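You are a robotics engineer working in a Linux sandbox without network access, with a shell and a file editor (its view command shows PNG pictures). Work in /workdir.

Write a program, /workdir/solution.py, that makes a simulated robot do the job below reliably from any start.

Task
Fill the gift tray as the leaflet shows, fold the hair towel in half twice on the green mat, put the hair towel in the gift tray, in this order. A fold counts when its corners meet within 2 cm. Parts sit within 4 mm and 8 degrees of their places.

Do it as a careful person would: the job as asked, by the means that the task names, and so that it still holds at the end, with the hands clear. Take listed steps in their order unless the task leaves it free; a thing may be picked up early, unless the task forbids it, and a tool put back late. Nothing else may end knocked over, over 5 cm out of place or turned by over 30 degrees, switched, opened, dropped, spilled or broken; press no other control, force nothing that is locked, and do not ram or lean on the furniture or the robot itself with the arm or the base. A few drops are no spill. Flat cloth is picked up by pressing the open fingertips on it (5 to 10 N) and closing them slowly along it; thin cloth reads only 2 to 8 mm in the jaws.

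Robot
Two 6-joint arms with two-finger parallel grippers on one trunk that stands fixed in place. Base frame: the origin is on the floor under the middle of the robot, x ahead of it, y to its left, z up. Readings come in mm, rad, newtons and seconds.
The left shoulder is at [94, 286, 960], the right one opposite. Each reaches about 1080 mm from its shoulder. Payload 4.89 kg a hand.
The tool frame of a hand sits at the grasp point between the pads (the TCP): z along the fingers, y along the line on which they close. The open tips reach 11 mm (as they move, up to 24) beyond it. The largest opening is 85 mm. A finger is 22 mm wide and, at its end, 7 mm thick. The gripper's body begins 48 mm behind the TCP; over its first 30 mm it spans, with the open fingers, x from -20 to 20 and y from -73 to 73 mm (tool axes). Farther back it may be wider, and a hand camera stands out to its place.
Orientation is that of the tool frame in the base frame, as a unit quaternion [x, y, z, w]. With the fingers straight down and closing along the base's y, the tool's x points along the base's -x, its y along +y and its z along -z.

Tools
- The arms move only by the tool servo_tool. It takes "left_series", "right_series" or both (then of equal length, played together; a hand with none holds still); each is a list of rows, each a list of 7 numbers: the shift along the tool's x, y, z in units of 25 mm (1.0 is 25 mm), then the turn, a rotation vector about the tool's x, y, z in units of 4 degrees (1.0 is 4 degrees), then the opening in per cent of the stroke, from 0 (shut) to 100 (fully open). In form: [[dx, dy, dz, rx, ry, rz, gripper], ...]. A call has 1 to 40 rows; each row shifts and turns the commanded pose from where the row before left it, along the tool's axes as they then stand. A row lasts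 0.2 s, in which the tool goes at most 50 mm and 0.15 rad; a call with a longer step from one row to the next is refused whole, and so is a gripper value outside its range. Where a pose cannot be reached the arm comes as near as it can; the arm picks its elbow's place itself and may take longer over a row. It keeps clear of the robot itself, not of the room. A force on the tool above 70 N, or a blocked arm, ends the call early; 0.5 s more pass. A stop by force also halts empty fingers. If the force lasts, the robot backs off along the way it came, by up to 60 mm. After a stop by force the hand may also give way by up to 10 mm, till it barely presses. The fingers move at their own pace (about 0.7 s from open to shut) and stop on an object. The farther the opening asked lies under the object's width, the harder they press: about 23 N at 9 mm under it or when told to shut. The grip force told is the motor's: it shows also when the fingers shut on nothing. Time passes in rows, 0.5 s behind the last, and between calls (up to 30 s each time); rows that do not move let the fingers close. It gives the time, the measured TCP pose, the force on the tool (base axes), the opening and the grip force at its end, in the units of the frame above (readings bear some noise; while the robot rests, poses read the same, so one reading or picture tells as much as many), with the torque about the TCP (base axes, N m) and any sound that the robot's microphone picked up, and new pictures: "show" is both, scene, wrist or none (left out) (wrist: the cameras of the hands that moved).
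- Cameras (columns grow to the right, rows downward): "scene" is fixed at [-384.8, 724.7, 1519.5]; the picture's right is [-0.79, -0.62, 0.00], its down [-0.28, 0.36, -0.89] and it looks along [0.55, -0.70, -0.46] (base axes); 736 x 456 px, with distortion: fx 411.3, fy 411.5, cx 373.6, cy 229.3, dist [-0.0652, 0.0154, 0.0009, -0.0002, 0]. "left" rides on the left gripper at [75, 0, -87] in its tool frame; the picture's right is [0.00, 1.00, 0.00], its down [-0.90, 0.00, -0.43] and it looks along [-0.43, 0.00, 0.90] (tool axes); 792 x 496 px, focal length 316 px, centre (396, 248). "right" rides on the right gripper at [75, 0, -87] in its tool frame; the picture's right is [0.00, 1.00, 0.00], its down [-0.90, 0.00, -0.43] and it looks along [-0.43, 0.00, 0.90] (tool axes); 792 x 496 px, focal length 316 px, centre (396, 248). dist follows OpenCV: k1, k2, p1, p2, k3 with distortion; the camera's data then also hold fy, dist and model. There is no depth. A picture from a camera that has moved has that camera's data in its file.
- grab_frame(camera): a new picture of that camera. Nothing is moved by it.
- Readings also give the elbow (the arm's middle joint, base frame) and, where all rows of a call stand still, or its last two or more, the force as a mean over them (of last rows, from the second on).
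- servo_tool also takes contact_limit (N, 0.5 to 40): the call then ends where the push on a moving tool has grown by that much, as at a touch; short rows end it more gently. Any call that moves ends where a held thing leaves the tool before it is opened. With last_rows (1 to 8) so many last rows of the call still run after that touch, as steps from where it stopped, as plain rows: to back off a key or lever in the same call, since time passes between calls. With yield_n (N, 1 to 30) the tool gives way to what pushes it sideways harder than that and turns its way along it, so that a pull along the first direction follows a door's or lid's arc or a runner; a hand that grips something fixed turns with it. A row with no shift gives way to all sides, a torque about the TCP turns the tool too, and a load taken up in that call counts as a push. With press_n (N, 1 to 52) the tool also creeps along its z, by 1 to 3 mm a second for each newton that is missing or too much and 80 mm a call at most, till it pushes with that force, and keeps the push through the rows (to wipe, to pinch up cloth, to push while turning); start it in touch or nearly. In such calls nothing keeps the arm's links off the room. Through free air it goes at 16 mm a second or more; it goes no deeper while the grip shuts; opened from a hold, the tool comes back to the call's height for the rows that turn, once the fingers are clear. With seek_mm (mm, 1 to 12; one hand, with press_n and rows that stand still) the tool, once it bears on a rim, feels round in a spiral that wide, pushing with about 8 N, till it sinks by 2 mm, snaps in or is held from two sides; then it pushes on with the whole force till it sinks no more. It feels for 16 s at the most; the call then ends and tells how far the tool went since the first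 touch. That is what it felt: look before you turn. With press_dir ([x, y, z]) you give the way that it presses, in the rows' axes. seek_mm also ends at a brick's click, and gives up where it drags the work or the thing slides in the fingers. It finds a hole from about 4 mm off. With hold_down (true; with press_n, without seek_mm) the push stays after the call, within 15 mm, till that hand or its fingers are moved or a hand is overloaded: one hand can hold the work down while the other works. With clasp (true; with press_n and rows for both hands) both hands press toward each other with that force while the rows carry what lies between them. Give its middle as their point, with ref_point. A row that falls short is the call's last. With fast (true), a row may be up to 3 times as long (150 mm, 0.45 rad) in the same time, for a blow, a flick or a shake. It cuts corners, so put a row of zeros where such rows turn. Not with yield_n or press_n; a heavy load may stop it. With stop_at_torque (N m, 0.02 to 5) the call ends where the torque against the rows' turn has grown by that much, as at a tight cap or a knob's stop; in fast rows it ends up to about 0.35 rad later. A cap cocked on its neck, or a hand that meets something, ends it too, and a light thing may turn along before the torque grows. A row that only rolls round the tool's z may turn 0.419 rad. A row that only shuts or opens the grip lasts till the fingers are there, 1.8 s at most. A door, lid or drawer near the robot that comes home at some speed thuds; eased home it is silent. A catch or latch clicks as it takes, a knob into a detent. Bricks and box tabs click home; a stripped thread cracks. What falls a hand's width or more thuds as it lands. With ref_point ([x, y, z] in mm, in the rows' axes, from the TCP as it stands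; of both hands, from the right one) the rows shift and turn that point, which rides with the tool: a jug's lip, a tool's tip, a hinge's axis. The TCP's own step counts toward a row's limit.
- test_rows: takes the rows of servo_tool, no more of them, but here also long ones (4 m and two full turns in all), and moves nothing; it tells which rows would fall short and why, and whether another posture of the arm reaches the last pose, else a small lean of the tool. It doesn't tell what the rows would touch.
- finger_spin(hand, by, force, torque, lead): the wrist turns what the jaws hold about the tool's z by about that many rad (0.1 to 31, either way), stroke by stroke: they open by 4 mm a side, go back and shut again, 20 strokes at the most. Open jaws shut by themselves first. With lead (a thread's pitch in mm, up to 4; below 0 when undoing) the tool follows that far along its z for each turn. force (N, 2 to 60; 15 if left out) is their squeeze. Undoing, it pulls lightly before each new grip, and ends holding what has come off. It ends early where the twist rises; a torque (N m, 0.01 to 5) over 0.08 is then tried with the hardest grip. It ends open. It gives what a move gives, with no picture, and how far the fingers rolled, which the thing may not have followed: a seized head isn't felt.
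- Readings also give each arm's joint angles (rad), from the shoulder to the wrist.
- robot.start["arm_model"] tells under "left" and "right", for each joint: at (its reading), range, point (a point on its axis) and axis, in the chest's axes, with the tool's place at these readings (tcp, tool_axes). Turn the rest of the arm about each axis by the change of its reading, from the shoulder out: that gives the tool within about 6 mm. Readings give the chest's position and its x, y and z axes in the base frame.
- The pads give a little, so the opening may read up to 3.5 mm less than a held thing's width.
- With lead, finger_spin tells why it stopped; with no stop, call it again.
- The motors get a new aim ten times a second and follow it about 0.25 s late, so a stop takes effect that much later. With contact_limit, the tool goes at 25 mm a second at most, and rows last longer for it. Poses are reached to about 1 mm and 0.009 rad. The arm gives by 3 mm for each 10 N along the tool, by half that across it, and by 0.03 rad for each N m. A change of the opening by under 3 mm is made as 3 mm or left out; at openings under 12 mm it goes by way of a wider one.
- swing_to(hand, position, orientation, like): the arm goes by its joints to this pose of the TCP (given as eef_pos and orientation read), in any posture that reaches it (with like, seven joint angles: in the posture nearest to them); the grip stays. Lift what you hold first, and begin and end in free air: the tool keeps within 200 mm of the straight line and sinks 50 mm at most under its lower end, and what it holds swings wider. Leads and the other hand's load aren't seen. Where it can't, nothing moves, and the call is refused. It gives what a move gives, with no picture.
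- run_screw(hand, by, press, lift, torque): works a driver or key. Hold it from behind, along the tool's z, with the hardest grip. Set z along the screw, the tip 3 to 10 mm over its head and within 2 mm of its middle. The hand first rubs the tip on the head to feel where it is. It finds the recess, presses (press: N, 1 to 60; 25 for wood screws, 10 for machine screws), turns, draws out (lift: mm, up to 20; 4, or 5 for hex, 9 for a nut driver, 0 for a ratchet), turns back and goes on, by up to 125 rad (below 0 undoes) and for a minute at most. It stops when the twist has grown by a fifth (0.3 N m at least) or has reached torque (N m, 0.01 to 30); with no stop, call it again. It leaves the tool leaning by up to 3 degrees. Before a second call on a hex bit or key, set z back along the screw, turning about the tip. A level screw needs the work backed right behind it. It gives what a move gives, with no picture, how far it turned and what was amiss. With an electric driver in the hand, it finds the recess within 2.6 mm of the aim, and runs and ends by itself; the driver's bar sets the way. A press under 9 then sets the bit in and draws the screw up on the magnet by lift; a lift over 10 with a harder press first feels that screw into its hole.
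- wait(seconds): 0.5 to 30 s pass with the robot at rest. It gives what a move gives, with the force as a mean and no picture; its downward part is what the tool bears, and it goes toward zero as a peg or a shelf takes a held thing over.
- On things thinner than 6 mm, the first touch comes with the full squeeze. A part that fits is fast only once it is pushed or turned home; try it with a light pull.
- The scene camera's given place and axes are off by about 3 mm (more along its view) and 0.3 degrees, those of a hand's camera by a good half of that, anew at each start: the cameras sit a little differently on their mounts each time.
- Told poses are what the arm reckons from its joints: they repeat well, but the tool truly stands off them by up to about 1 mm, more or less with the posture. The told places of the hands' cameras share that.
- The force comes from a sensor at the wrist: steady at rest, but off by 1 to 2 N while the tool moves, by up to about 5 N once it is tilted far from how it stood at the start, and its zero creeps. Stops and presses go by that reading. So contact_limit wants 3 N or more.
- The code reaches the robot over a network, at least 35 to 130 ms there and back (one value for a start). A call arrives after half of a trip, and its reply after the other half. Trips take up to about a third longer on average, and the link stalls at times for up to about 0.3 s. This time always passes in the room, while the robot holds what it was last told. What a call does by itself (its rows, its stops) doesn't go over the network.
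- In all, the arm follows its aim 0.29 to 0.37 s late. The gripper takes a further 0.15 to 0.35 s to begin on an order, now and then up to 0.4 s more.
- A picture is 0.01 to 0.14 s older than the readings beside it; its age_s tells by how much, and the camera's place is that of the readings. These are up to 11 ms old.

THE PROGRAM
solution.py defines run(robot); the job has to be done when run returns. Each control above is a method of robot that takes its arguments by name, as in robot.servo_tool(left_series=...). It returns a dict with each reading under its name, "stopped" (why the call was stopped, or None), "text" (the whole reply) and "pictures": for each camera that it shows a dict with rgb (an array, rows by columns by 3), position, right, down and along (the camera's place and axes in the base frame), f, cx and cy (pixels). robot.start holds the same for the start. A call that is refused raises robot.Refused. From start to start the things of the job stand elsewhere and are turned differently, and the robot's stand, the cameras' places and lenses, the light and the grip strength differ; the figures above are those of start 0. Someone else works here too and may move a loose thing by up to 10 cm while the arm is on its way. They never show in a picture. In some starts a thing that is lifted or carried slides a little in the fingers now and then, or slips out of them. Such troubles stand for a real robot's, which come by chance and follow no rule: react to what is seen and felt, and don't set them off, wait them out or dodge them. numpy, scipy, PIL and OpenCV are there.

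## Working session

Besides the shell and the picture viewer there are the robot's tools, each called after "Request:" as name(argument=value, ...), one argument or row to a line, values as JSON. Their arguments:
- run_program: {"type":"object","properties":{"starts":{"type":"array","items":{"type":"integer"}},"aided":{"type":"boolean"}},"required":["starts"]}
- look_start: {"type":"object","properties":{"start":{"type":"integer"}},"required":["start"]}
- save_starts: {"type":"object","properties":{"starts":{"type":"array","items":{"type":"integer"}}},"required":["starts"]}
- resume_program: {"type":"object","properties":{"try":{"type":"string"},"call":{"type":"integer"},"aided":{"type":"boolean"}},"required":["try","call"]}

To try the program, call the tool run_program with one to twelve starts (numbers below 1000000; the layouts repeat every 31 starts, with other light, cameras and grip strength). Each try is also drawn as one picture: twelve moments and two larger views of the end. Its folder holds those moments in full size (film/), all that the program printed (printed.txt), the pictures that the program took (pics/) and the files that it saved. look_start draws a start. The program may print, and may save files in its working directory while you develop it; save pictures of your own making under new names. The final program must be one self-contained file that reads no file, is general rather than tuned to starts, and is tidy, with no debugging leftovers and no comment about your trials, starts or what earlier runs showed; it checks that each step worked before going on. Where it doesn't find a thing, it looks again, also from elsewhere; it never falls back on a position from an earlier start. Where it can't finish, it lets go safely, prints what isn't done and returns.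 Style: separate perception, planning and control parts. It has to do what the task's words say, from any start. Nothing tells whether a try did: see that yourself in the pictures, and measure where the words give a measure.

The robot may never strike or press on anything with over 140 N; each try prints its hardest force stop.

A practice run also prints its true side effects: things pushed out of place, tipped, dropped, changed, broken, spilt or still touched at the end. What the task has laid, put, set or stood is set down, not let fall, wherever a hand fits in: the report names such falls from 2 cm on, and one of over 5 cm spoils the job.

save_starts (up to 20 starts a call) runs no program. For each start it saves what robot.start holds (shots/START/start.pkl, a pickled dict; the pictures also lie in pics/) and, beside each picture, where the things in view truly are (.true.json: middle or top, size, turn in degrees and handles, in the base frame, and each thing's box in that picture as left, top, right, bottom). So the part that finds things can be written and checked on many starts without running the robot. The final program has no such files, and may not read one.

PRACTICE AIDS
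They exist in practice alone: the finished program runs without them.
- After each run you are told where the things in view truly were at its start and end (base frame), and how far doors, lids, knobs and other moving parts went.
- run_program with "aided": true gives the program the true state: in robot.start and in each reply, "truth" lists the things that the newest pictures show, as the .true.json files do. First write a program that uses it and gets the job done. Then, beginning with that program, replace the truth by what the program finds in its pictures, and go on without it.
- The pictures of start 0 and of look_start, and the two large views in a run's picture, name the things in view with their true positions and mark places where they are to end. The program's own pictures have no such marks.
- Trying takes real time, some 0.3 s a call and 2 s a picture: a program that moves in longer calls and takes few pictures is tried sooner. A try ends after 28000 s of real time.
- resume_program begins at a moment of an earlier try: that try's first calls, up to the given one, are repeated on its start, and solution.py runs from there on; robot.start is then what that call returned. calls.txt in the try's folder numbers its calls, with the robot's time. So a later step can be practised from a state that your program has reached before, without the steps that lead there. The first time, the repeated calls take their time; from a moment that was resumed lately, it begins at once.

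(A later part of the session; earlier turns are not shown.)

```bash
cd /workdir && cat src/d_plan.py src/d_plan2.py
```

```text
# ================================================================ planning

ROW_TIME = 0.2
ROW_TURN = 0.14
SAFE = TABLE + 140


class Arm:
    """Closed-form kinematics of one arm in its elbow-up posture."""

    def __init__(self, model, chest):
        pts = np.array(model["point"], float) + chest
        axis = np.array(model["axis"], float)
        self.base = pts[0]
        self.limits = np.array(model["range"], float)[[0, 1, 3, 4, 5, 6]]
        self.mirror = -axis[0][2]
        side = axis[1]

        def in_plane(a, b):
            return length((b - a) - ((b - a) @ side) * side)

        self.upper = in_plane(pts[1], pts[3])
        self.fore = in_plane(pts[3], pts[4])
        self.shoulder_offset = (pts[1] - pts[0]) @ side
        self.wrist_offset = (pts[5] - pts[0]) @ side
        self.wrist = (pts[6] - pts[5]) @ axis[5] * self.mirror
        self.hand = (np.array(model["tcp"]) + chest - pts[5]) @ np.array(model["tool_axes"])[2]

    def solve(self, pose):
        """Joint angles and link points for a pose, or None where it is out of reach."""
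        z = pose.R[:, 2]
        centre = pose.p - self.hand * z
        radius = length((centre - self.base)[:2])
        if radius < 1.5 * abs(self.wrist_offset):
            return None
        azimuth = bearing(centre - self.base) - np.arcsin(self.wrist_offset / radius)
        ahead = at(heading(azimuth), 0.0)
        side = np.cross(UP, ahead)
        if abs(z @ side) > 0.95:
            return None
        neck = unit(np.cross(z, side))
        wrist = centre - self.wrist * neck - self.wrist_offset * side
        r, h = (wrist - self.base) @ ahead, wrist[2] - self.base[2]
        bend = (r * r + h * h - self.upper ** 2 - self.fore ** 2) / (2 * self.upper * self.fore)
        if abs(bend) > 1:
            return None
        bend = np.arccos(bend)
        lift = np.arctan2(r, h) - np.arctan2(self.fore * np.sin(bend), self.upper + self.fore * np.cos(bend))
        pitch = np.arctan2(neck[2], neck @ ahead)
        roll = np.arctan2(pose.R[:, 1] @ neck, -pose.R[:, 0] @ neck)
        joints = np.array([-self.mirror * azimuth, lift, bend, lift + bend + pitch,
                           np.arccos(-self.mirror * z @ side), -self.mirror * roll])
        elbow = self.base + self.upper * (np.sin(lift) * ahead + np.cos(lift) * UP)
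        return joints, dict(side=side, elbow=elbow, wrist=wrist, neck=neck, centre=centre)


class Room:
    """Tells which poses the arms reach clear of each other and of the leaflets and wall behind the mat."""

    RADII = np.array([42, 42, 42, 42, 42, 38, 25, 25, 12.0])
    GAP = 8.0
    SPARE = 4.0  # mm more that plans keep, so that small errors in carrying them out do no harm

    def __init__(self, start):
        self.arms = {h: Arm(start["arm_model"][h], np.array(start["chest position"])) for h in HANDS}
        self.mat = self.tray = None
        self.filled = False

    def body(self, hand, pose, spare=0.0):
        """Points along the forearm, wrist, gripper and camera, or None where the pose cannot be taken."""
        arm = self.arms[hand]
        joints, link = arm.solve(pose) or (None, None)
        if link is None or joints[2] < 0.17 + 0.04 * spare:
            return None
        if (np.abs(joints - arm.limits.mean(1)) + 0.05 + 0.01 * spare > np.ptp(arm.limits, axis=1) / 2).any():
            return None
        inward, nape = link["side"] * np.sign(arm.wrist_offset), link["centre"] - 100 * link["neck"]
        z = pose.R[:, 2]
        tool = pose.p + np.array([[0, 0, -140], [0, 0, -70], [0, 30, -50], [0, -30, -50], [30, 0, -100],
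                                  [75, 0, -95], [0, 0, -40], [0, 0, 10]]) @ pose.R.T
        ends = np.vstack([link["elbow"], link["wrist"], link["wrist"] - 35 * inward, link["wrist"] + 60 * inward,
                          link["wrist"], nape, nape - 35 * link["neck"], link["centre"],
                          link["centre"] - 35 * z, link["centre"] + 100 * z, tool]).reshape(-1, 2, 1, 3)
        points = ends[:, 0] + np.linspace(0, 1, 10)[:, None] * (ends[:, 1] - ends[:, 0])
        knuckles = pose.p[2] - 48 * z[2] - np.abs(pose.R[2, :2]) @ [20, 63]
        if tool[5, 2] < TABLE + 50 + spare or knuckles < TABLE + 2 + spare / 2:
            return None
        return None if (self.clearance(points) < self.RADII[:, None] - 4 + spare).any() else points

    def clearance(self, points):
        """How far points are from the leaflets, the wall and the bottles in the tray."""
        if self.mat is None:
            return np.inf
        back, height = self.mat.local(points)[..., 0], points[..., 2] - TABLE
        to_leaflet = np.maximum(0.87 * (LEAFLET_FOOT - back) + 0.49 * height, height - LEAFLET_HEIGHT)
        gaps = [to_leaflet, WALL - back]
        if self.filled:
            beside = np.abs(self.tray.moved(WELL_ROW, PARTS[1].seat).local(points)) - [20, 78]
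            gaps.append(np.linalg.norm(np.maximum(at(beside, height - 95), 0), axis=-1))
        return np.min(gaps, axis=0)

    def allows(self, poses, spare=0.0):
        bodies = [self.body(hand, pose, spare) for hand, pose in poses.items()]
        if any(body is None for body in bodies):
            return False
        if len(bodies) == 1:
            return True
        apart = np.linalg.norm(bodies[0][:, None, :, None] - bodies[1][None, :, None, :], axis=-1).min((2, 3))
        return bool((apart - self.RADII[:, None] - self.RADII).min() > self.GAP + spare)

    def allows_tracks(self, tracks, resting=None, spare=0.0):
        return all(self.allows({**(resting or {}), **dict(zip(tracks, poses))}, spare) for poses in zip(*tracks.values()))

    def allows_legs(self, *legs):
        """Whether hands can go through these sets of waypoints one after the other, with any other hand at rest."""
        ways = {h: [pose for leg in legs for pose in leg[h]] for h in legs[0]}
        resting = {h: self.rest(h) for h in HANDS if h not in ways}
        return (self.allows_tracks(ways, resting, self.SPARE)
                and self.allows_tracks(make_tracks(ways, 240.0), resting, self.SPARE))

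    def has_footing(self, grip):
        """Whether half-open fingers at a grip stand on the table, and off the tray."""
        fingers = grip.p + np.array(list(itertools.product((-12, 12), (-37, 37), (-8, 20)))) @ grip.R.T
        return not self.tray.holds(fingers, np.add(TRAY_SIZE, 6)).any() and self.mat.local(fingers)[:, 0].min() > TABLE_EDGE - 10

    def way(self, hand, start, goal):
        """Waypoints over the table that one hand can follow, turning the long way round if need be; or None."""
        rest = self.rest(hand)
        middle = start.toward(goal, 0.5).p
        turned = [Pose(p, tool_axes(side * np.pi / 2)) for p in (middle, rest.p) for side in (1, -1)]
        for stops in ([], [rest], *([pose] for pose in turned), *([a, b] for a, b in itertools.permutations([rest, *turned[2:]], 2))):
            way = overhead_way(start, *stops, goal)
            if self.allows_tracks(make_tracks({hand: way}, 240.0)):
                return way
        return None

    def route(self, starts, goals):
        """Tracks that bring hands to their goals: at once or one after the other; or None."""
        ways = {h: self.way(h, starts[h], goal) for h, goal in goals.items()}
        if None in ways.values():
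            return None
        options = [ways] + [{**ways, h: [starts[h]] * len(ways[other_hand(h)]) + ways[h]} for h in HANDS if len(ways) > 1]
        for option in options:
            tracks = make_tracks(option, 240.0)
            if self.allows_tracks(tracks, starts):
                return tracks
        return None

    def nearest(self, xy, hands=HANDS):
        return sorted(hands, key=lambda h: length(self.arms[h].base[:2] - xy))

    def outward(self, hand, xy):
        """The direction in which an arm reaches for a place."""
        return unit(xy - self.arms[hand].base[:2])

    def rest(self, hand):
        """A pose out of the other hand's way."""
        poses = [Pose(np.array([480.0, SIDE[hand] * y, TABLE + 340]), tool_axes(0.0)) for y in (460, 380, 300, 220)]
        return next((pose for pose in poses if self.allows({hand: pose}, 3 * self.SPARE)), poses[-1])


def make_tracks(ways, speed, eased=False):
    """One pose a row through each hand's waypoints, in step; `eased` starts and stops gently."""
    legs = max(len(way) for way in ways.values()) - 1
    ways = {h: list(way) + [way[-1]] * (legs + 1 - len(way)) for h, way in ways.items()}
    rows = np.array([max(max(length(w[k + 1].p - w[k].p) / (speed * ROW_TIME), w[k].angle_to(w[k + 1]) / ROW_TURN)
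                         for w in ways.values()) for k in range(legs)])
    if eased:
        pace = np.convolve(np.ones(max(1, int(np.ceil(rows.sum())))), np.hanning(6)[1:-1])
        times = np.cumsum(pace) / pace.sum() * rows.sum()
    else:
        rows = np.ceil(rows - 1e-3)
        times = np.arange(max(1, rows.sum())) + 1
    stations = np.interp(times, np.r_[0, np.cumsum(rows + 1e-9)], np.arange(legs + 1))
    stations = [(min(int(s), legs - 1), s) for s in stations]
    return {h: [way[k].toward(way[k + 1], s - k) for k, s in stations] for h, way in ways.items()}


def overhead_way(start, *goals):
    """Up, across above everything that stands on the table, and down."""
    return [start] + [pose.raised(max(pose.p[2], SAFE)) for pose in (start, *goals)] + [goals[-1]]


def viewpoint(target, height, yaw, toward, slant, lead):
    """The pose whose camera sees a point from a height, slanting `toward` it and `lead` off the fingers' line."""
    axes = swing(toward, slant) @ tool_axes(yaw, -lead)
    return Pose(at(target - toward * height * np.tan(slant), TABLE + height) - axes @ CAMERA, axes)


def finger_room(xy, yaw, opening, obstacles):
    """How far the open fingers at a place stay from the other parts."""
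    gaps = [25.0]
    for u, v in np.abs(Frame(xy, yaw).local(np.reshape(obstacles, (-1, 2)))):
        gaps.append(np.hypot(max(u - 12, 0), max(v - opening / 2 - 22, 0)) - BOTTLE_RADIUS)
    return min(gaps)


# Openings in mm with which a pinch takes the top layer of two, a single layer, and both layers of two.
NIP, PINCH, GRASP = 24.0, 47.0, 52.0


def finger_depth(axes, opening):
    """How far the lowest corner of the fingertips is under the grasp point."""
    return float(np.abs(axes[2]) @ [11, opening / 2 + 7, FINGER_TIP])


def fingertips(xy, height, axes, opening=4.0):
    """The pose that has the fingertips over a point, their lowest corner at a height above the table."""
    return Pose(at(xy - FINGER_TIP * axes[:2, 2], TABLE + height + finger_depth(axes, opening)), axes)


def drawn_back(pose, distance, rise):
    """A pose that is higher and farther back from where the leaning fingers point."""
    return pose.shifted(at(-distance * unit(pose.R[:2, 2]), rise))


def pressed(grip):
    """The lowest pose to which a hand may go when it feels for the cloth."""
    return grip.raised(MAT_TOP + finger_depth(grip.R, PINCH) - 6)


def descents(grips):
    return {h: [grip.raised(SAFE), pressed(grip)] for h, grip in grips.items()}


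def plan_place(mat):
    """The place for the open towel: across the robot, on the mat, and as near to the middle of the reach as it can be.

    Where that is across the mat as well, it lies between the table's front edge and the leaflet.
    """
    square = mat if abs(wrap(mat.yaw)) < 55 * DEG else mat.moved(16, 0).facing([1.0, 0.0], np.pi / 2)
    extent = np.abs(mat.facing(square.u, np.pi / 2).local(mat.corners(MAT_SIZE))).max(0)
    slack = np.maximum(extent - [TOWEL_WIDTH / 2, TOWEL_LENGTH / 2 + 6], 0)
    return square.moved(*np.clip(square.local([793.0, 0.0]), -slack, [slack[0], 0]))


@dataclass
class Spreading:
    """A hand's part in lifting the towel by two corners and trailing it on to a place, away (1) or back (-1)."""
    hand: str
    grip: Pose
    axes: np.ndarray
    place: Frame
    sense: float

    def way(self, half):
        """Where the towel is stretched, where the trailing starts, and the trailing itself."""
        profile = [(-50 * self.sense, 320), (-176, 252), (-150, 236), (-94, 198), (88, 25), (114, 10)]
        return [fingertips(self.place.point(self.sense * u, SIDE[self.hand] * half), height, self.axes)
                for u, height in profile]

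    def legs(self, half):
        """The whole way, from above the grip, for hands that start twice `half` apart."""
        above = self.grip.raised(SAFE)
        return [above, pressed(self.grip), above, *self.way(half)[:2], self.way(half)[0], *self.way(195)]


def corner_pairs(cloth, place, held, missed):
    """Pairs of the outline's tips, left one first, those likeliest to span an uppermost long edge first."""
    def doubt(pair):
        left, right = pair
        blunt = sum(max(corner.angle / DEG - 105, 0) for corner in pair)
        again = sum(length(left.tip - a) < 90 and length(right.tip - b) < 90 for a, b in held[-3:])
        misses = sum(length(corner.tip - xy) < 50 for corner in pair for xy in missed)
        striped = max(cloth.stripe_between(left.tip, right.tip) - 0.4, 0) / 0.6
        return (abs(length(left.tip - right.tip) - TOWEL_LENGTH) + 2.5 * blunt + 100 * misses
                - 90 * striped + again * (200 - 150 * striped))

    pairs = itertools.combinations(sorted(cloth.tips(), key=lambda corner: -place.local(corner.tip)[1]), 2)
    return sorted(((left, right) for left, right in pairs if length(left.tip - right.tip) > 150), key=doubt)


def spreadings(room, place, sense, hand, corner, partner):
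    """A hand's workable ways to take a corner, the best first: upright and shutting along the edge to be held."""
    along, across = sorted(corner.edges, key=lambda edge: -edge @ (partner.tip - corner.tip))
    inward = unit(along + unit(along + across) * (1.3 if corner.angle > 70 * DEG else 9))
    spots = corner.tip + np.outer([31, 42, 55, 70], inward)
    spot = spots[np.argmax(room.mat.local(spots)[:, 0] > TABLE_EDGE + 16)]
    lining_up = wrap(place.yaw - SIDE[hand] * np.pi / 2 - bearing(along))
    half = min(length(corner.tip - partner.tip) / 2 - 28, 160)
    failures = collections.Counter()
    turns = itertools.product((0, 20, -20, 45, -45, 70, -70, 90), (0, 14, -14, 26, -26, 38, -38, -48), (0, 180))
    for twist, tilt, about in sorted(turns, key=lambda t: abs(t[0]) + abs(t[1]) + t[2] / 20):
        yaw = bearing(along) + (SIDE[hand] * 90 + twist + about) * DEG
        grip = fingertips(spot, 2, tool_axes(yaw, tilt * DEG), PINCH)
        if not (failures[twist, about] < 2 and room.has_footing(grip)
                and room.allows_tracks(descents({hand: grip}), spare=room.SPARE)):
            continue
        for lean, aside in itertools.product((20, 32, 44, 54), (0, 25, -25, 55, 80)):
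            axes = swing(heading(place.yaw + SIDE[hand] * aside * DEG), lean * DEG) @ tool_axes(yaw + lining_up)
            spreading = Spreading(hand, grip, axes, place, sense)
            if room.allows_legs({hand: spreading.legs(half)}):
                yield spreading
                break
        else:
            failures[twist, about] += 1


def plan_opening(room, place, pairs):
    """Both hands' parts for the first pair of corners that can be lifted, and half their distance at the start.

    The held edge is laid down on the side where it was picked up, or else it would stay turned over as a flap.
    """
    for left, right in pairs:
        side = np.sign(leftward(right.tip - left.tip) @ (left.outward + right.outward))
        for sense in (side, -side):
            options = [itertools.islice(spreadings(room, place, sense, *choice), 5)
                       for choice in (("left", left, right), ("right", right, left))]
            for both in itertools.product(*options):
                half = min(length(both[0].grip.p - both[1].grip.p) / 2, 160)
                if room.allows_legs({spreading.hand: spreading.legs(half) for spreading in both}):
                    return both, half
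    return None


def lengthwise_ways(room, sheet, strip, hand):
    """A hand's workable ways from the middle of a short edge up, and down again to leave a strip; the easiest first."""
    start = sheet.frame.facing(unit(strip.u - [0.5, 0]) if abs(strip.u @ sheet.frame.u) < 0.5 else strip.u)
    across, along = start.local((sheet.corners[2:] if hand == "left" else sheet.corners[:2]).mean(0))
    side = np.sign(along)
    slack = side * np.clip((TOWEL_LENGTH - sheet.sides[2:].mean()) / 2, 0, 6)
    swivel, top = wrap(strip.yaw - start.yaw), strip.point(114, 0)
    turning = [(Frame(start.o + share * (top - start.o), start.yaw + share * swivel), 170, 16 + 9 * share, 0)
               for share in np.arange(0, 1, 12 * DEG / abs(swivel))] if abs(swivel) > DEG else []
    laying = [(strip.moved(u, 0), height, roll, 0) for u, height, roll in
              ((114, 148, 25), (65, 121, 30), (28, 86, 38), (-34, 23, 48), (-54, 5.5, 50))]
    path = [(start, 7, 0, 1), (start.moved(5, 0), 97, 14, 0.45), *turning, *laying]
    options = itertools.product((1.0, 0.8, 0.6, 0.4), range(-32, 25, 8), range(-40, 41, 8), (0, 180))
    for awkward, share, first, last, about in sorted(
            (60 * (1 - share) + abs(first - 5) + abs(last - first) / 4 + abs(last - 5) / 2 + about / 60, share, first, last, about)
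            for share, first, last, about in options):
        def pose(frame, height, roll, skew):
            yaw = frame.yaw + (skew * TUNE['skew'] - side * 90) * DEG
            tilt = np.interp(roll, (14, 25 if turning else 38), (first, last)) * DEG
            axes = swing(frame.u, share * roll * DEG) @ swing(heading(yaw), tilt) @ tool_axes(yaw + about * DEG)
            return fingertips(frame.point(across + TUNE['across'][int(side > 0)] + 6 * (1 - share), along - TUNE['inset'][int(side > 0)] * side + slack * (roll > 0)), height, axes)

        if all(room.allows({hand: pose(*path[k])}, room.SPARE) for k in (0, -1, -5)):
            way = [pose(*stage) for stage in path]
            if room.has_footing(way[0]) and room.allows_legs(descents({hand: way[0]}), {hand: way + [drawn_back(way[-1], 45, 84)]}):
                yield awkward, way, (share, first, last, about)


def strip_places(room, sheet):
    """Where the towel may be laid when folded once, on the mat and with its left end toward the tray; the best first."""
    if sheet.frame.u @ room.mat.u > 0.7:
        strips = [sheet.frame.moved(u, v) for u in range(-65, 86, 25) for v in (0, -26 - room.mat.local(sheet.frame.o)[1])]
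    else:
        strips = [room.mat.moved(u, v) for u in range(49, 98, 16) for v in (20, 28, 36)]
    places = []
    for strip in strips:
        corners = strip.corners((TOWEL_WIDTH / 2 + 16, TOWEL_LENGTH + 6))
        sequel = room.mat.holds(strip.o, np.subtract(MAT_SIZE, TOWEL_WIDTH / 2 + 4)) and plan_crosswise_fold(room, Sheet(corners))
        if sequel:
            places.append((2 * sequel.awkward + abs(room.tray.local(strip.o)[0] - BAY) / 8 + abs(sheet.frame.local(strip.o)[1]) / 20, strip))
    return sorted(places, key=lambda place: place[0])


def plan_lengthwise_fold(room, sheet):
    """Both hands' ways and the frame of the strip that they leave, or None."""
    best = (np.inf, None)
    for trouble, strip in strip_places(room, sheet)[:12]:
        options = [itertools.islice(lengthwise_ways(room, sheet, strip, hand), 3) for hand in HANDS]
        for left, right in itertools.product(*options) if trouble < best[0] else []:
            ways, awkward = {"left": left[1], "right": right[1]}, trouble + left[0] + right[0]
            if awkward < best[0] and room.allows_legs(descents({h: way[0] for h, way in ways.items()}), ways):
                best = (awkward, (ways, strip)); dbg = (*room.mat.local(strip.o).round().astype(int).tolist(), round(wrap(strip.yaw - sheet.frame.yaw) / DEG), left[2], right[2])
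    if best[1]: note(' F1', str(dbg).replace(' ', ''), end='')
    return best[1]


@dataclass
class Carry:
    """A hand's grip near the strip's left end and its arc to near the right one, whose outer corner is the frame's."""
    hand: str
    frame: Frame
    grip: Pose
    arc: list
    awkward: float

    PULL = 40.0

    def further(self, distance, rise=0.0):
        return self.arc[-1].shifted(at(-distance * self.frame.v, rise))


def plan_crosswise_fold(room, strip):
    """The least awkward way to carry one end of the strip over to the other, or None."""
    left, right = strip.corners[2], strip.corners[1]
    frame = Frame(right, bearing(left - right) - np.pi / 2)
    options = itertools.product((0, 12, -12, 22, 32), (0, 12, 22, 32))
    options = sorted((abs(first) + abs(last - first), first, last) for first, last in options)
    for (awkward, first, last), hand, about in itertools.product(options, room.nearest(strip.frame.o), TUNE['about']):
        def tips(v, height, tilt, opening):
            return fingertips(frame.point(-34, v), height, swing(frame.u, tilt * DEG) @ tool_axes(frame.yaw + about), opening)

        grip, end = tips(length(left - right) - TUNE['reach'], 11, first, GRASP), tips(TUNE['short'], TUNE['high'], last, 10)
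        arc = [grip.toward(end, (1 - np.cos(a)) / 2).shifted(TUNE['arc'] * np.sin(a) * UP) for a in np.linspace(0, np.pi, 13)[1:]]
        carry = Carry(hand, frame, grip, arc, awkward)
        away = [carry.further(Carry.PULL + 20, rise) for rise in (0, 100)]
        if (room.has_footing(grip) and room.allows_tracks({hand: [pressed(grip), *away]})
                and room.allows_legs(descents({hand: grip}), {hand: arc + away})):
            note_f2[:] = [hand[0], first, last, round(about)]
            return carry
    return None


def plan_sweep(room, frame):
    """A hand and the way on which its spread fingertips brush just over the folded towel, out to its open end."""
    for tilt, hand, side in itertools.product((0, -15, 15, -30, 30), room.nearest(frame.o), (1, -1)):
        axes = swing(frame.v, tilt * DEG) @ tool_axes(frame.yaw + side * np.pi / 2)
        way = [fingertips(frame.point(-58, v), height, axes) for v, height in ((140, 60), (140, TUNE['sweep']), (-5, TUNE['sweep']), (-5, 90))]
        if room.allows_legs({hand: [way[0].raised(SAFE), *way]}):
            return hand, way
    return None


def spatula(yaw, roll, tilt=0.0):
    """Fingers that shut along a heading and point back along it by `roll`, so that one lies under the other."""
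    return swing(heading(yaw), -roll * DEG) @ tool_axes(yaw - np.pi / 2, tilt * DEG)


def towing(spine, tray, first, tilt):
    """Ways that tow the folded towel by its spine: up to the tray's side, over its wall, down in the bay, and away."""
    gate = tray.point(BAY, -185)
    run = length(gate - spine.o)
    handles = [spine.o, spine.point(0, 0.1 * run), gate - 0.4 * run * tray.v + 0.12 * ((gate - spine.o) @ tray.u) * tray.u, gate]
    approach, tail, cross, z = [], spine.point(0, -120), TUNE['cross'], TUNE['z']
    for share in np.linspace(0, 1, 11)[1:]:
        head = np.array([(1 - share) ** 3, 3 * share * (1 - share) ** 2, 3 * share ** 2 * (1 - share), share ** 3]) @ handles
        tail = head - 120 * unit(head - tail)
        rise = max(0.0, 2 * share - 1)
        approach.append(Pose(at(head, TABLE + 50 + (z - 50) * rise),
                             spatula(bearing(head - tail), 45 + (cross - 45) * rise, np.interp(share, (0, 0.5), (first, tilt)))))
    along = tray.yaw + np.pi / 2
    over = [Pose(at(tray.point(BAY, v), TABLE + z), spatula(along, cross, tilt)) for v in (-100, 100)]
    down, *out = (Pose(at(tray.point(BAY, v), TRAY_FLOOR + height), spatula(along, 35, tilt / 2))
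                  for v, height in ((88, 38), (103, 68), (113, 135)))
    return approach, over, [down], out


def plan_stowing(room, packet, tray):
    """A hand, its pose just before the folded towel's spine, and the ways that tow it into the bay."""
    spine = Frame(packet.corners[2:].mean(0), packet.frame.yaw)
    for first, tilt, hand in itertools.product((0, 10), (0, 10, 20, 30), HANDS):
        ready = Pose(at(spine.point(0, TUNE['gap']), MAT_TOP + 42), spatula(spine.yaw + np.pi / 2, 45, first))
        ways = towing(spine, tray, first, tilt)
        if room.allows_legs(descents({hand: ready}), *({hand: way} for way in ways)):
            return hand, ready, ways
    return None


def plan_slide(room, start, goal):
    """A hand, and the poses between which its spread fingers push the cloth from one frame to another."""
    for tilt, hand, about in itertools.product((0, 15, 30), room.nearest((start.o + goal.o) / 2), (0, 180)):
        axes = tool_axes(start.yaw + about * DEG, (-1) ** (about > 0) * tilt * DEG)
        first = Pose(at(start.o, TABLE + 75), axes)
        last = Pose(at(goal.o, TABLE + 75), turn(UP, wrap(goal.yaw - start.yaw)) @ axes)
        if room.allows_legs(descents({hand: first}), {hand: [pressed(last), last.raised(SAFE)]}):
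            return hand, first, last
    raise Setback("the towel is out of reach")


def plan_laying_back(room, hand, start, place):
    """A way on which one hand trails the towel that hangs from it on to the mat; failing that, straight down."""
    end, facing = SIDE[hand], bearing(-start.R[:, 0])
    for lean, turned in itertools.product((0, 20, 35, 50), (0, 45, -45, 90, -90, 180)):
        axes = swing(room.outward(hand, place.o), lean * DEG) @ tool_axes(facing + turned * DEG)
        way = [start.raised(max(start.p[2], TABLE + 300)),
               fingertips(place.point(-90, 30 * end), 300, axes), fingertips(place.point(110, 30 * end), 25, axes)]
        for way in (way, way[1:]):
            if room.allows_tracks(make_tracks({hand: [start, *way]}, 240.0), {other_hand(hand): room.rest(other_hand(hand))}):
                return way
    return [start.raised(TABLE + 70)]
```

```bash
cd /workdir && cat src/e_control.py src/f_tray.py src/h_run.py dev/note.py dev/x2.py
```

```text
# ================================================================= control

class Hands:
    """Turns poses in the base frame into servo rows and keeps the latest readings."""

    GIVE = 0.3  # mm that the arm yields along the tool for each newton

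    def __init__(self, robot, room):
        self.robot, self.room = robot, room
        self.reply = robot.start
        self.aim = {h: self.pose(h) for h in HANDS}
        self.jaws = {h: min(self.opening(h), STROKE) for h in HANDS}
        self.camera_error = {h: np.zeros(3) for h in HANDS}
        self.gains = {}

    def pose(self, hand):
        return Pose(np.array(self.reply[hand + "_eef_pos"], float),
                    Rotation.from_quat(self.reply[hand + "_orientation"]).as_matrix())

    def opening(self, hand):
        return float(self.reply[hand + "_opening"])

    def force(self, hand):
        return np.array(self.reply[hand + "_wrist_force"], float)

    def view(self, hand):
        picture = grab(self, hand)["pictures"][hand]
        settings = picture, self.opening(hand), self.pose(hand).R @ self.camera_error[hand]
        if self.gains.get(hand) is None and self.room.mat is not None:
            self.gains[hand] = white_balance(View(*settings), self.room.mat)
        return View(*settings, self.gains.get(hand))

    def rows(self, hand, poses, openings):
        rows, now = [], self.aim[hand]
        for pose, opening in zip(poses, openings):
            shift = now.R.T @ (pose.p - now.p) / 25.0
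            spin = Rotation.from_matrix(now.R.T @ pose.R).as_rotvec(degrees=True) / 4.0
            rows.append([float(v) for v in (*shift, *spin, np.clip(opening / STROKE * 100, 0, 100))])
            now = pose
        return rows

    def play(self, tracks, jaws=None, **options):
        """Run the tracks, with one opening or one for each row in `jaws`; False if they were stopped."""
        if not self.room.allows_tracks(tracks, self.aim):
            raise Setback("the arms cannot take that way")
        count = len(next(iter(tracks.values())))
        jaws = {h: np.broadcast_to((jaws or {}).get(h, self.jaws[h]), count) for h in tracks}
        for first in range(0, count, 40):
            part = slice(first, first + 40)
            series = {h + "_series": self.rows(h, tracks[h][part], jaws[h][part]) for h in tracks}
            self.reply = self.robot.servo_tool(**series, **options)
            for hand in tracks:
                aim, now = tracks[hand][part][-1], self.pose(hand)
                if "press_n" in options:
                    aim = now.shifted(-self.GIVE * options["press_n"] * UP)
                elif self.reply["stopped"] or length(aim.p - now.p) > 2.5 or aim.angle_to(now) > 0.02:
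                    aim = now
                self.aim[hand], self.jaws[hand] = aim, float(jaws[hand][part][-1])
            if self.reply["stopped"]:
                return False
        return True

    def tracks(self, ways, speed, eased=False):
        return make_tracks({h: [self.aim[h], *way] for h, way in ways.items()}, speed, eased)

    def move(self, ways, speed=240.0, jaws=None, eased=False, **options):
        """Go through each hand's waypoints; anything that stops the hands on the way is a setback."""
        if not self.play(self.tracks(ways, speed, eased), jaws, **options):
            raise Setback(self.reply["stopped"])

    def feel(self, hand, goal, limit, speed=25.0):
        """Go toward a pose till the hand meets something; True if it did."""
        return not self.play(self.tracks({hand: [goal]}, speed), contact_limit=limit)

    def set_jaws(self, openings, rows=1, rest=2):
        """Change the openings over so many rows, with the hands at rest."""
        jaws = {h: np.r_[np.linspace(self.jaws[h], v, rows + 1)[1:], [v] * rest] for h, v in openings.items()}
        return self.play({h: [self.aim[h]] * (rows + rest) for h in openings}, jaws)

    def travel(self, choices, jaws=None):
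        """Go to the first of the given sets of goals that can be reached, with any other hand out of the way."""
        room = self.room
        rests = {h: room.rest(h) for h in HANDS}
        idle = {h: rest for h, rest in rests.items() if length(self.aim[h].p - rest.p) > 5}
        for goals in choices:
            if not room.allows({**rests, **goals}, room.SPARE / 2):
                continue
            legs = [room.route(self.aim, {**idle, **goals})]
            if None in legs:
                legs = [room.route(self.aim, rests), room.route(rests, goals)]
            if None not in legs:
                if not all(self.play(tracks, jaws) for tracks in legs):
                    raise Setback(self.reply["stopped"])
                return goals
        raise Setback("no way to get there")

    def withdraw(self, hand):
        """Rise from the table and, where there is a way, go to rest."""
        now = self.aim[hand]
        for rise in (SAFE - now.p[2]) * UP - np.outer([0, 30, 60], at(self.room.outward(hand, now.p[:2]), 0.0)):
            tracks = self.tracks({hand: [now.shifted(rise)]}, 100)
            if rise[2] > 0 and self.room.allows_tracks(tracks, self.aim):
                self.play(tracks)
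                break
        tracks = self.room.route(self.aim, {hand: self.room.rest(hand)})
        if tracks:
            self.play(tracks)

    def look(self, target, height, yaws, hands=HANDS, slants=(0, 10, 20, 30, 40), lead=12.0, jaws=None):
        """A view of a point on the table, as straight from above as the arms allow."""
        choices = [{h: viewpoint(target, height, yaw, toward, slant * DEG, lead * DEG)}
                   for slant in slants for h in self.room.nearest(target, hands) for yaw in yaws
                   for toward in (heading(yaw), self.room.outward(h, target))]
        hand, = self.travel(choices, jaws)
        return self.view(hand)

    def calibrate(self, hand, spot, height):
        """Find the camera's offset on its mount: it changes sides when the hand turns round under it."""
        ahead = bearing(spot - self.room.arms[hand].base[:2])
        views, axes = [], []
        for side in (1, -1):
            yaws = ahead + side * np.array([90, 70, 110]) * DEG
            views.append(self.look(spot, height, yaws, [hand], slants=[0], lead=0.0))
            axes.append(self.pose(hand).R[:2, :2])
        shift = view_shift(*views, Frame(spot, ahead), 0.4 * height)
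        if shift is not None:
            self.camera_error[hand][:2] += np.linalg.solve(axes[0] - axes[1], shift)

    def pinch(self, hand, lean):
        """Press the open fingers on the cloth and shut them, the one toward `lean` staying put; True if they hold."""
        start, opening = self.aim[hand], self.jaws[hand]
        jaws = np.r_[np.linspace(opening, 0, 11)[1:], 0, 0]
        shut = opening - np.maximum(np.r_[opening, jaws[:-1]], 10)
        self.play({hand: [start.shifted(at(lean, 0.0) * gone / 2) for gone in shut]}, {hand: jaws},
                  press_n=7, press_dir=[float(v) for v in -start.R[2]])
        return self.holds_cloth(hand) and self.opening(hand) > 2.8

    def holds_cloth(self, hand):
        return self.jaws[hand] == 0 and 1.2 < self.opening(hand) < 19


# ================================================================= the job

class Bench:
    """Finds the mat and the tray, and keeps the room's record of them up to date."""

    def __init__(self, hands):
        self.hands, self.room = hands, hands.room

    def survey(self):
        """Find the mat and the tray from high above, tilting the cameras further where they are not seen."""
        hands, views = self.hands, []
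        for height, tilt in ((440, 12), (480, 30), (480, -10)):
            goals = {h: Pose(at(hands.aim[h].p, TABLE + height), tool_axes(0.0, tilt * DEG)) for h in HANDS}
            near = {h: goal.toward(self.room.rest(h).raised(goal.p[2]), 0.5) for h, goal in goals.items()}
            hands.travel([goals, near], jaws=dict.fromkeys(HANDS, 0.0))
            views += [hands.view(h) for h in HANDS]
            found = find_mat_and_tray(views)
            if found:
                self.room.mat, self.room.tray = found
                return
        raise Setback("the mat and the tray are not to be seen")

    def look_at_tray(self, hands=HANDS):
        """A view of the tray's front row and the parts before it, which also brings the tray's frame up to date."""
        for attempt in range(3):
            tray = self.room.tray
            view = self.hands.look(tray.point(WELL_ROW - 10, 0), 340, tray.yaw + np.array([0, 2, 1, -1]) * 90 * DEG, hands)
            tray = fit_tray(view, tray, 18.0)
            if tray:
                self.room.tray = tray
                return view
            self.survey()
        raise Setback("the tray is not to be seen")


class Filler:
    """Puts the bottles and the soap into the tray's front row."""

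    LOOK_HEIGHT = 255.0

    def __init__(self, hands, bench):
        self.hands, self.bench, self.room = hands, bench, hands.room
        self.hand = None
        self.places = {}

    def fill(self):
        self.take_stock()
        self.choose_hand()
        self.hands.calibrate(self.hand, self.room.tray.point(WELL_ROW, 0), self.LOOK_HEIGHT)
        for part in PARTS:
            retry(self.hands, 5, lambda: self.put_in(part))

    def take_stock(self):
        view = self.bench.look_at_tray()
        for part in PARTS:
            self.places[part] = find_part(view, part, self.room.tray.moved(WELL_ROW, 0), (360, 560))

    def choose_hand(self):
        """The hand whose base is nearest to the farthest of the places to be reached."""
        tray, arms = self.room.tray, self.room.arms
        ends = tray.point(WELL_ROW, np.array([-150, 150]))
        self.hand = min(HANDS, key=lambda h: np.linalg.norm(ends - arms[h].base[:2], axis=1).max())

    def seat(self, part):
        return self.room.tray.moved(WELL_ROW, part.seat)

    def look_down(self, xy, yaws):
        return self.hands.look(xy, self.LOOK_HEIGHT, yaws, [self.hand], slants=(0, 8, 16), lead=0.0)

    def along_row(self):
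        """The two ways to hold the hand across the row, the one nearer to its present turn first."""
        facing = bearing(-self.hands.aim[self.hand].R[:, 0])
        return sorted(self.room.tray.yaw + np.array([90, -90]) * DEG, key=lambda yaw: abs(wrap(yaw - facing)))

    def put_in(self, part):
        place = self.locate(part)
        if self.is_seated(part, place):
            return
        self.pick(part, place)
        self.insert(part)
        seat = self.seat(part)
        self.places[part] = find_part(self.look_down(seat.o, self.along_row()), part, seat, (120, 120), TRAY_FLOOR)
        if not self.is_seated(part, self.places[part]):
            raise Setback(f"the {part.name} does not sit in its place")

    def is_seated(self, part, place):
        seat = self.seat(part)
        return (place is not None and length(place.o - seat.o) < 4
                and (part.hue is not None or abs(wrap(place.yaw - seat.yaw, np.pi)) < 8 * DEG))

    def locate(self, part):
        """The part's place as seen from straight above it."""
        for attempt in range(5):
            known = self.places[part]
            if known:
                place = find_part(self.look_down(known.o, self.along_row()), part, known, (240, 240))
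                self.places[part] = place
                if place and length(place.o - known.o) < 12:
                    return place
            if not self.places[part]:
                self.take_stock()
        raise Setback(f"the {part.name} is not to be seen")

    def pick(self, part, place):
        hands, hand = self.hands, self.hand
        if part.hue is None:
            width, grip = SOAP_SIZE[0], TABLE + SOAP_SIZE[2] - 14 + FINGER_TIP
            yaws = place.yaw + np.array([90, -90]) * DEG
        else:
            width, grip = 2 * BOTTLE_RADIUS, TABLE + BOTTLE_HEIGHT - 24
            yaws = self.along_row()[0] + np.arange(-180, 180, 15) * DEG
        opening = width + 13
        others = [p.o for other, p in self.places.items() if p and other is not part and other.hue is not None]
        yaws = sorted(yaws, key=lambda yaw: abs(wrap(yaw - self.along_row()[0]))
                      - min(finger_room(place.o, yaw, opening, others), 10))
        above = hands.travel([{hand: Pose(at(place.o, grip + 65), tool_axes(yaw))} for yaw in yaws], {hand: opening})[hand]
        now = find_part(hands.view(hand), part, place, (240, 240))
        if now and length(now.o - place.o) > 13:
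            self.places[part] = now
            raise Setback(f"the {part.name} has moved")
        hands.move({hand: [above.raised(grip + 40)]})
        if hands.feel(hand, above.raised(grip), 6):
            raise Setback(f"the fingers met something above the {part.name}")
        hands.set_jaws({hand: width - 12}, rows=3, rest=3)
        if abs(hands.opening(hand) - width + 1.5) > 4:
            raise Setback(f"the {part.name} is not in the jaws")
        self.hang = grip - TABLE
        hands.move({hand: [above.raised(TABLE + 105 + self.hang)]}, 150)

    def insert(self, part):
        hands, hand = self.hands, self.hand
        view = self.look_down(self.seat(part).o, self.along_row())
        tray = fit_tray(view, self.room.tray)
        if not tray:
            raise Setback("the tray has moved")
        self.room.tray = tray
        down = Pose(at(self.seat(part).o, TRAY_FLOOR + self.hang), tool_axes(self.along_row()[0]))
        hands.move({hand: [down.raised(hands.aim[hand].p[2]), down.raised(WELL_RIM + self.hang + 10)]}, 150)
        hands.view(hand)
        for limit in (4, 6, 8):
            hands.feel(hand, down.shifted([0, 0, -2]), limit, 15)
            high = hands.pose(hand).p[2] - down.p[2]
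            if high > 3: note('down', part.name, round(high, 1), hands.force(hand), hands.reply['stopped'] and hands.reply['stopped'][:90])
            if high < 8:
                break
        hands.set_jaws({hand: hands.opening(hand) + 12}, rows=2)
        hands.move({hand: [hands.aim[hand].raised(SAFE)]}, 150)


def retry(hands, times, step):
    """Run a step till it works; between tries the hands let go and rise."""
    for left in reversed(range(times)):
        try:
            return step()
        except Setback as setback:
            note('SETBACK', setback)
            let_go(hands)
            if not left:
                raise


def let_go(hands):
    for hand in HANDS:
        if hands.aim[hand].p[2] < SAFE:
            hands.set_jaws({hand: hands.opening(hand) + 12})
            hands.move({hand: [hands.aim[hand].raised(SAFE)]}, 100)


def run(robot):
    hands = Hands(robot, Room(robot.start))
    bench = Bench(hands)
    bench.survey()
    Filler(hands, bench).fill()
TUNE = dict(across=(-1, -1), inset=(30, 30), arc=90, about=(0, np.pi), sweep=30, sliver=0.3, stroke=0, skew=18, reach=38.5, short=100, high=34, gap=20, cross=0, z=95)
note_f2 = []
LOG = []
def note(*a, **k): print(*a, **k)
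def truth_corners(f):
    t = [t for t in f.hands.dbg.get('truth') or [] if 'towel' in t['name']]
    return np.array(t[0]['own_corners']) if t else None
def rel(c, frame):
    q = frame.local(c); return q, round(max(length(a - b) for a in q for b in q))
def note_cloth(f, cloth, sheet):
    c = truth_corners(f); s = f"t{f.hands.reply['time']:.0f} a{cloth.area / 272 / 415:.2f} {getattr(cloth, 'dbg', '')} {sheet.sides.round().astype(int).tolist() if sheet else ''}"
    if c is not None and sheet:
        q, S = rel(c, sheet.frame); k = sheet.frame.local(sheet.corners)
        if sheet.sides[2] < 300: q = q[np.argsort(c[:, 2])]; s += f' S{S} {(q - k[1]).round().astype(int).tolist()}'
        elif sheet.sides[0] < 200: q = q[np.argsort(c[:, 2] + 100 * (q[:, 1] > 0))]; s += f' {(q - k[[1, 1, 2, 2]]).round().astype(int).tolist()}'
        else: s += f' {[(q[np.linalg.norm(q - p, axis=1).argmin()] - p).round().astype(int).tolist() for p in k]}'
    print(s.replace(', ', ','))
def note_held(f, tag): print(' ', tag, [f.hands.opening(h) for h in HANDS if f.hands.jaws[h] == 0 and f.hands.opening(h) > 0.5], end=';')
def note_rel(f, hand): pass
def grab(hands, hand):
    hands.dbg = hands.robot.grab_frame(camera=hand); return hands.dbg
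def note_open(f, both):
    c = truth_corners(f); k = [] if c is None else [(int(np.linalg.norm(c[:, :2] - b.grip.p[:2], axis=1).argmin()), int(np.linalg.norm(c[:, :2] - b.grip.p[:2], axis=1).min())) for b in both]
    note_held(f, f"open{both[0].sense:+.0f} {k}".replace(', ', ','))
def note_fail(*a): pass
def closeup(f, xy, yaws, hs, height):
    try: f.hands.look(xy, height, yaws, hs, slants=(0, 10, 20, 30), lead=8.0, jaws=dict.fromkeys(HANDS, 0.0))
    except Setback as e: print('no closeup', e)
    import pickle; CLOSE.append((f.folds, f.hands.dbg['pictures'], truth_corners(f), f.hands.camera_error, f.hands.gains, {h: f.hands.pose(h).R for h in HANDS}, vars(f.room.mat), vars(f.room.tray), getattr(f, 'last', None)))
    pickle.dump(CLOSE, open('close.pkl', 'wb'))
CLOSE = []
def run(robot):
    hands = Hands(robot, Room(robot.start)); bench = Bench(hands); bench.survey()
    if FILL:
        try: Filler(hands, bench).fill()
        except Setback as e: print('GAVE UP', e)
        hands.room.filled = True
    f = Folder(hands, bench); f.calibrate()
    def wrap_(fn, k):
        def g(sheet):
            closeup(f, sheet.frame.o, [sheet.frame.yaw], [f.watcher], 310 if k == 1 else 250); f.last = sheet.corners
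            return fn(sheet)
        return g
    f.fold_crosswise, f.stow = wrap_(f.fold_crosswise, 1), wrap_(f.stow, 2)
    bad = 0
    for k in range(STEPS):
        try:
            if hands.reply['time'] > TMAX or bad > 3: break
            f.step()
            if f.folds == 3:
                t = hands.room.tray; closeup(f, t.point(BAY, 0), t.yaw + np.array([0, 2, 1, -1]) * 90 * DEG, HANDS, 270)
                c = truth_corners(f); q, S = rel(c[np.argsort(c[:, 2])], t.moved(BAY, 0)); print('TRAY S', S, q.round().astype(int).tolist())
                break
        except Setback as e:
            print('SETBACK', str(e)[:90]); bad += 1
            try: f.lay_back()
            except Setback as e: print('LAYBACK', e); break
```

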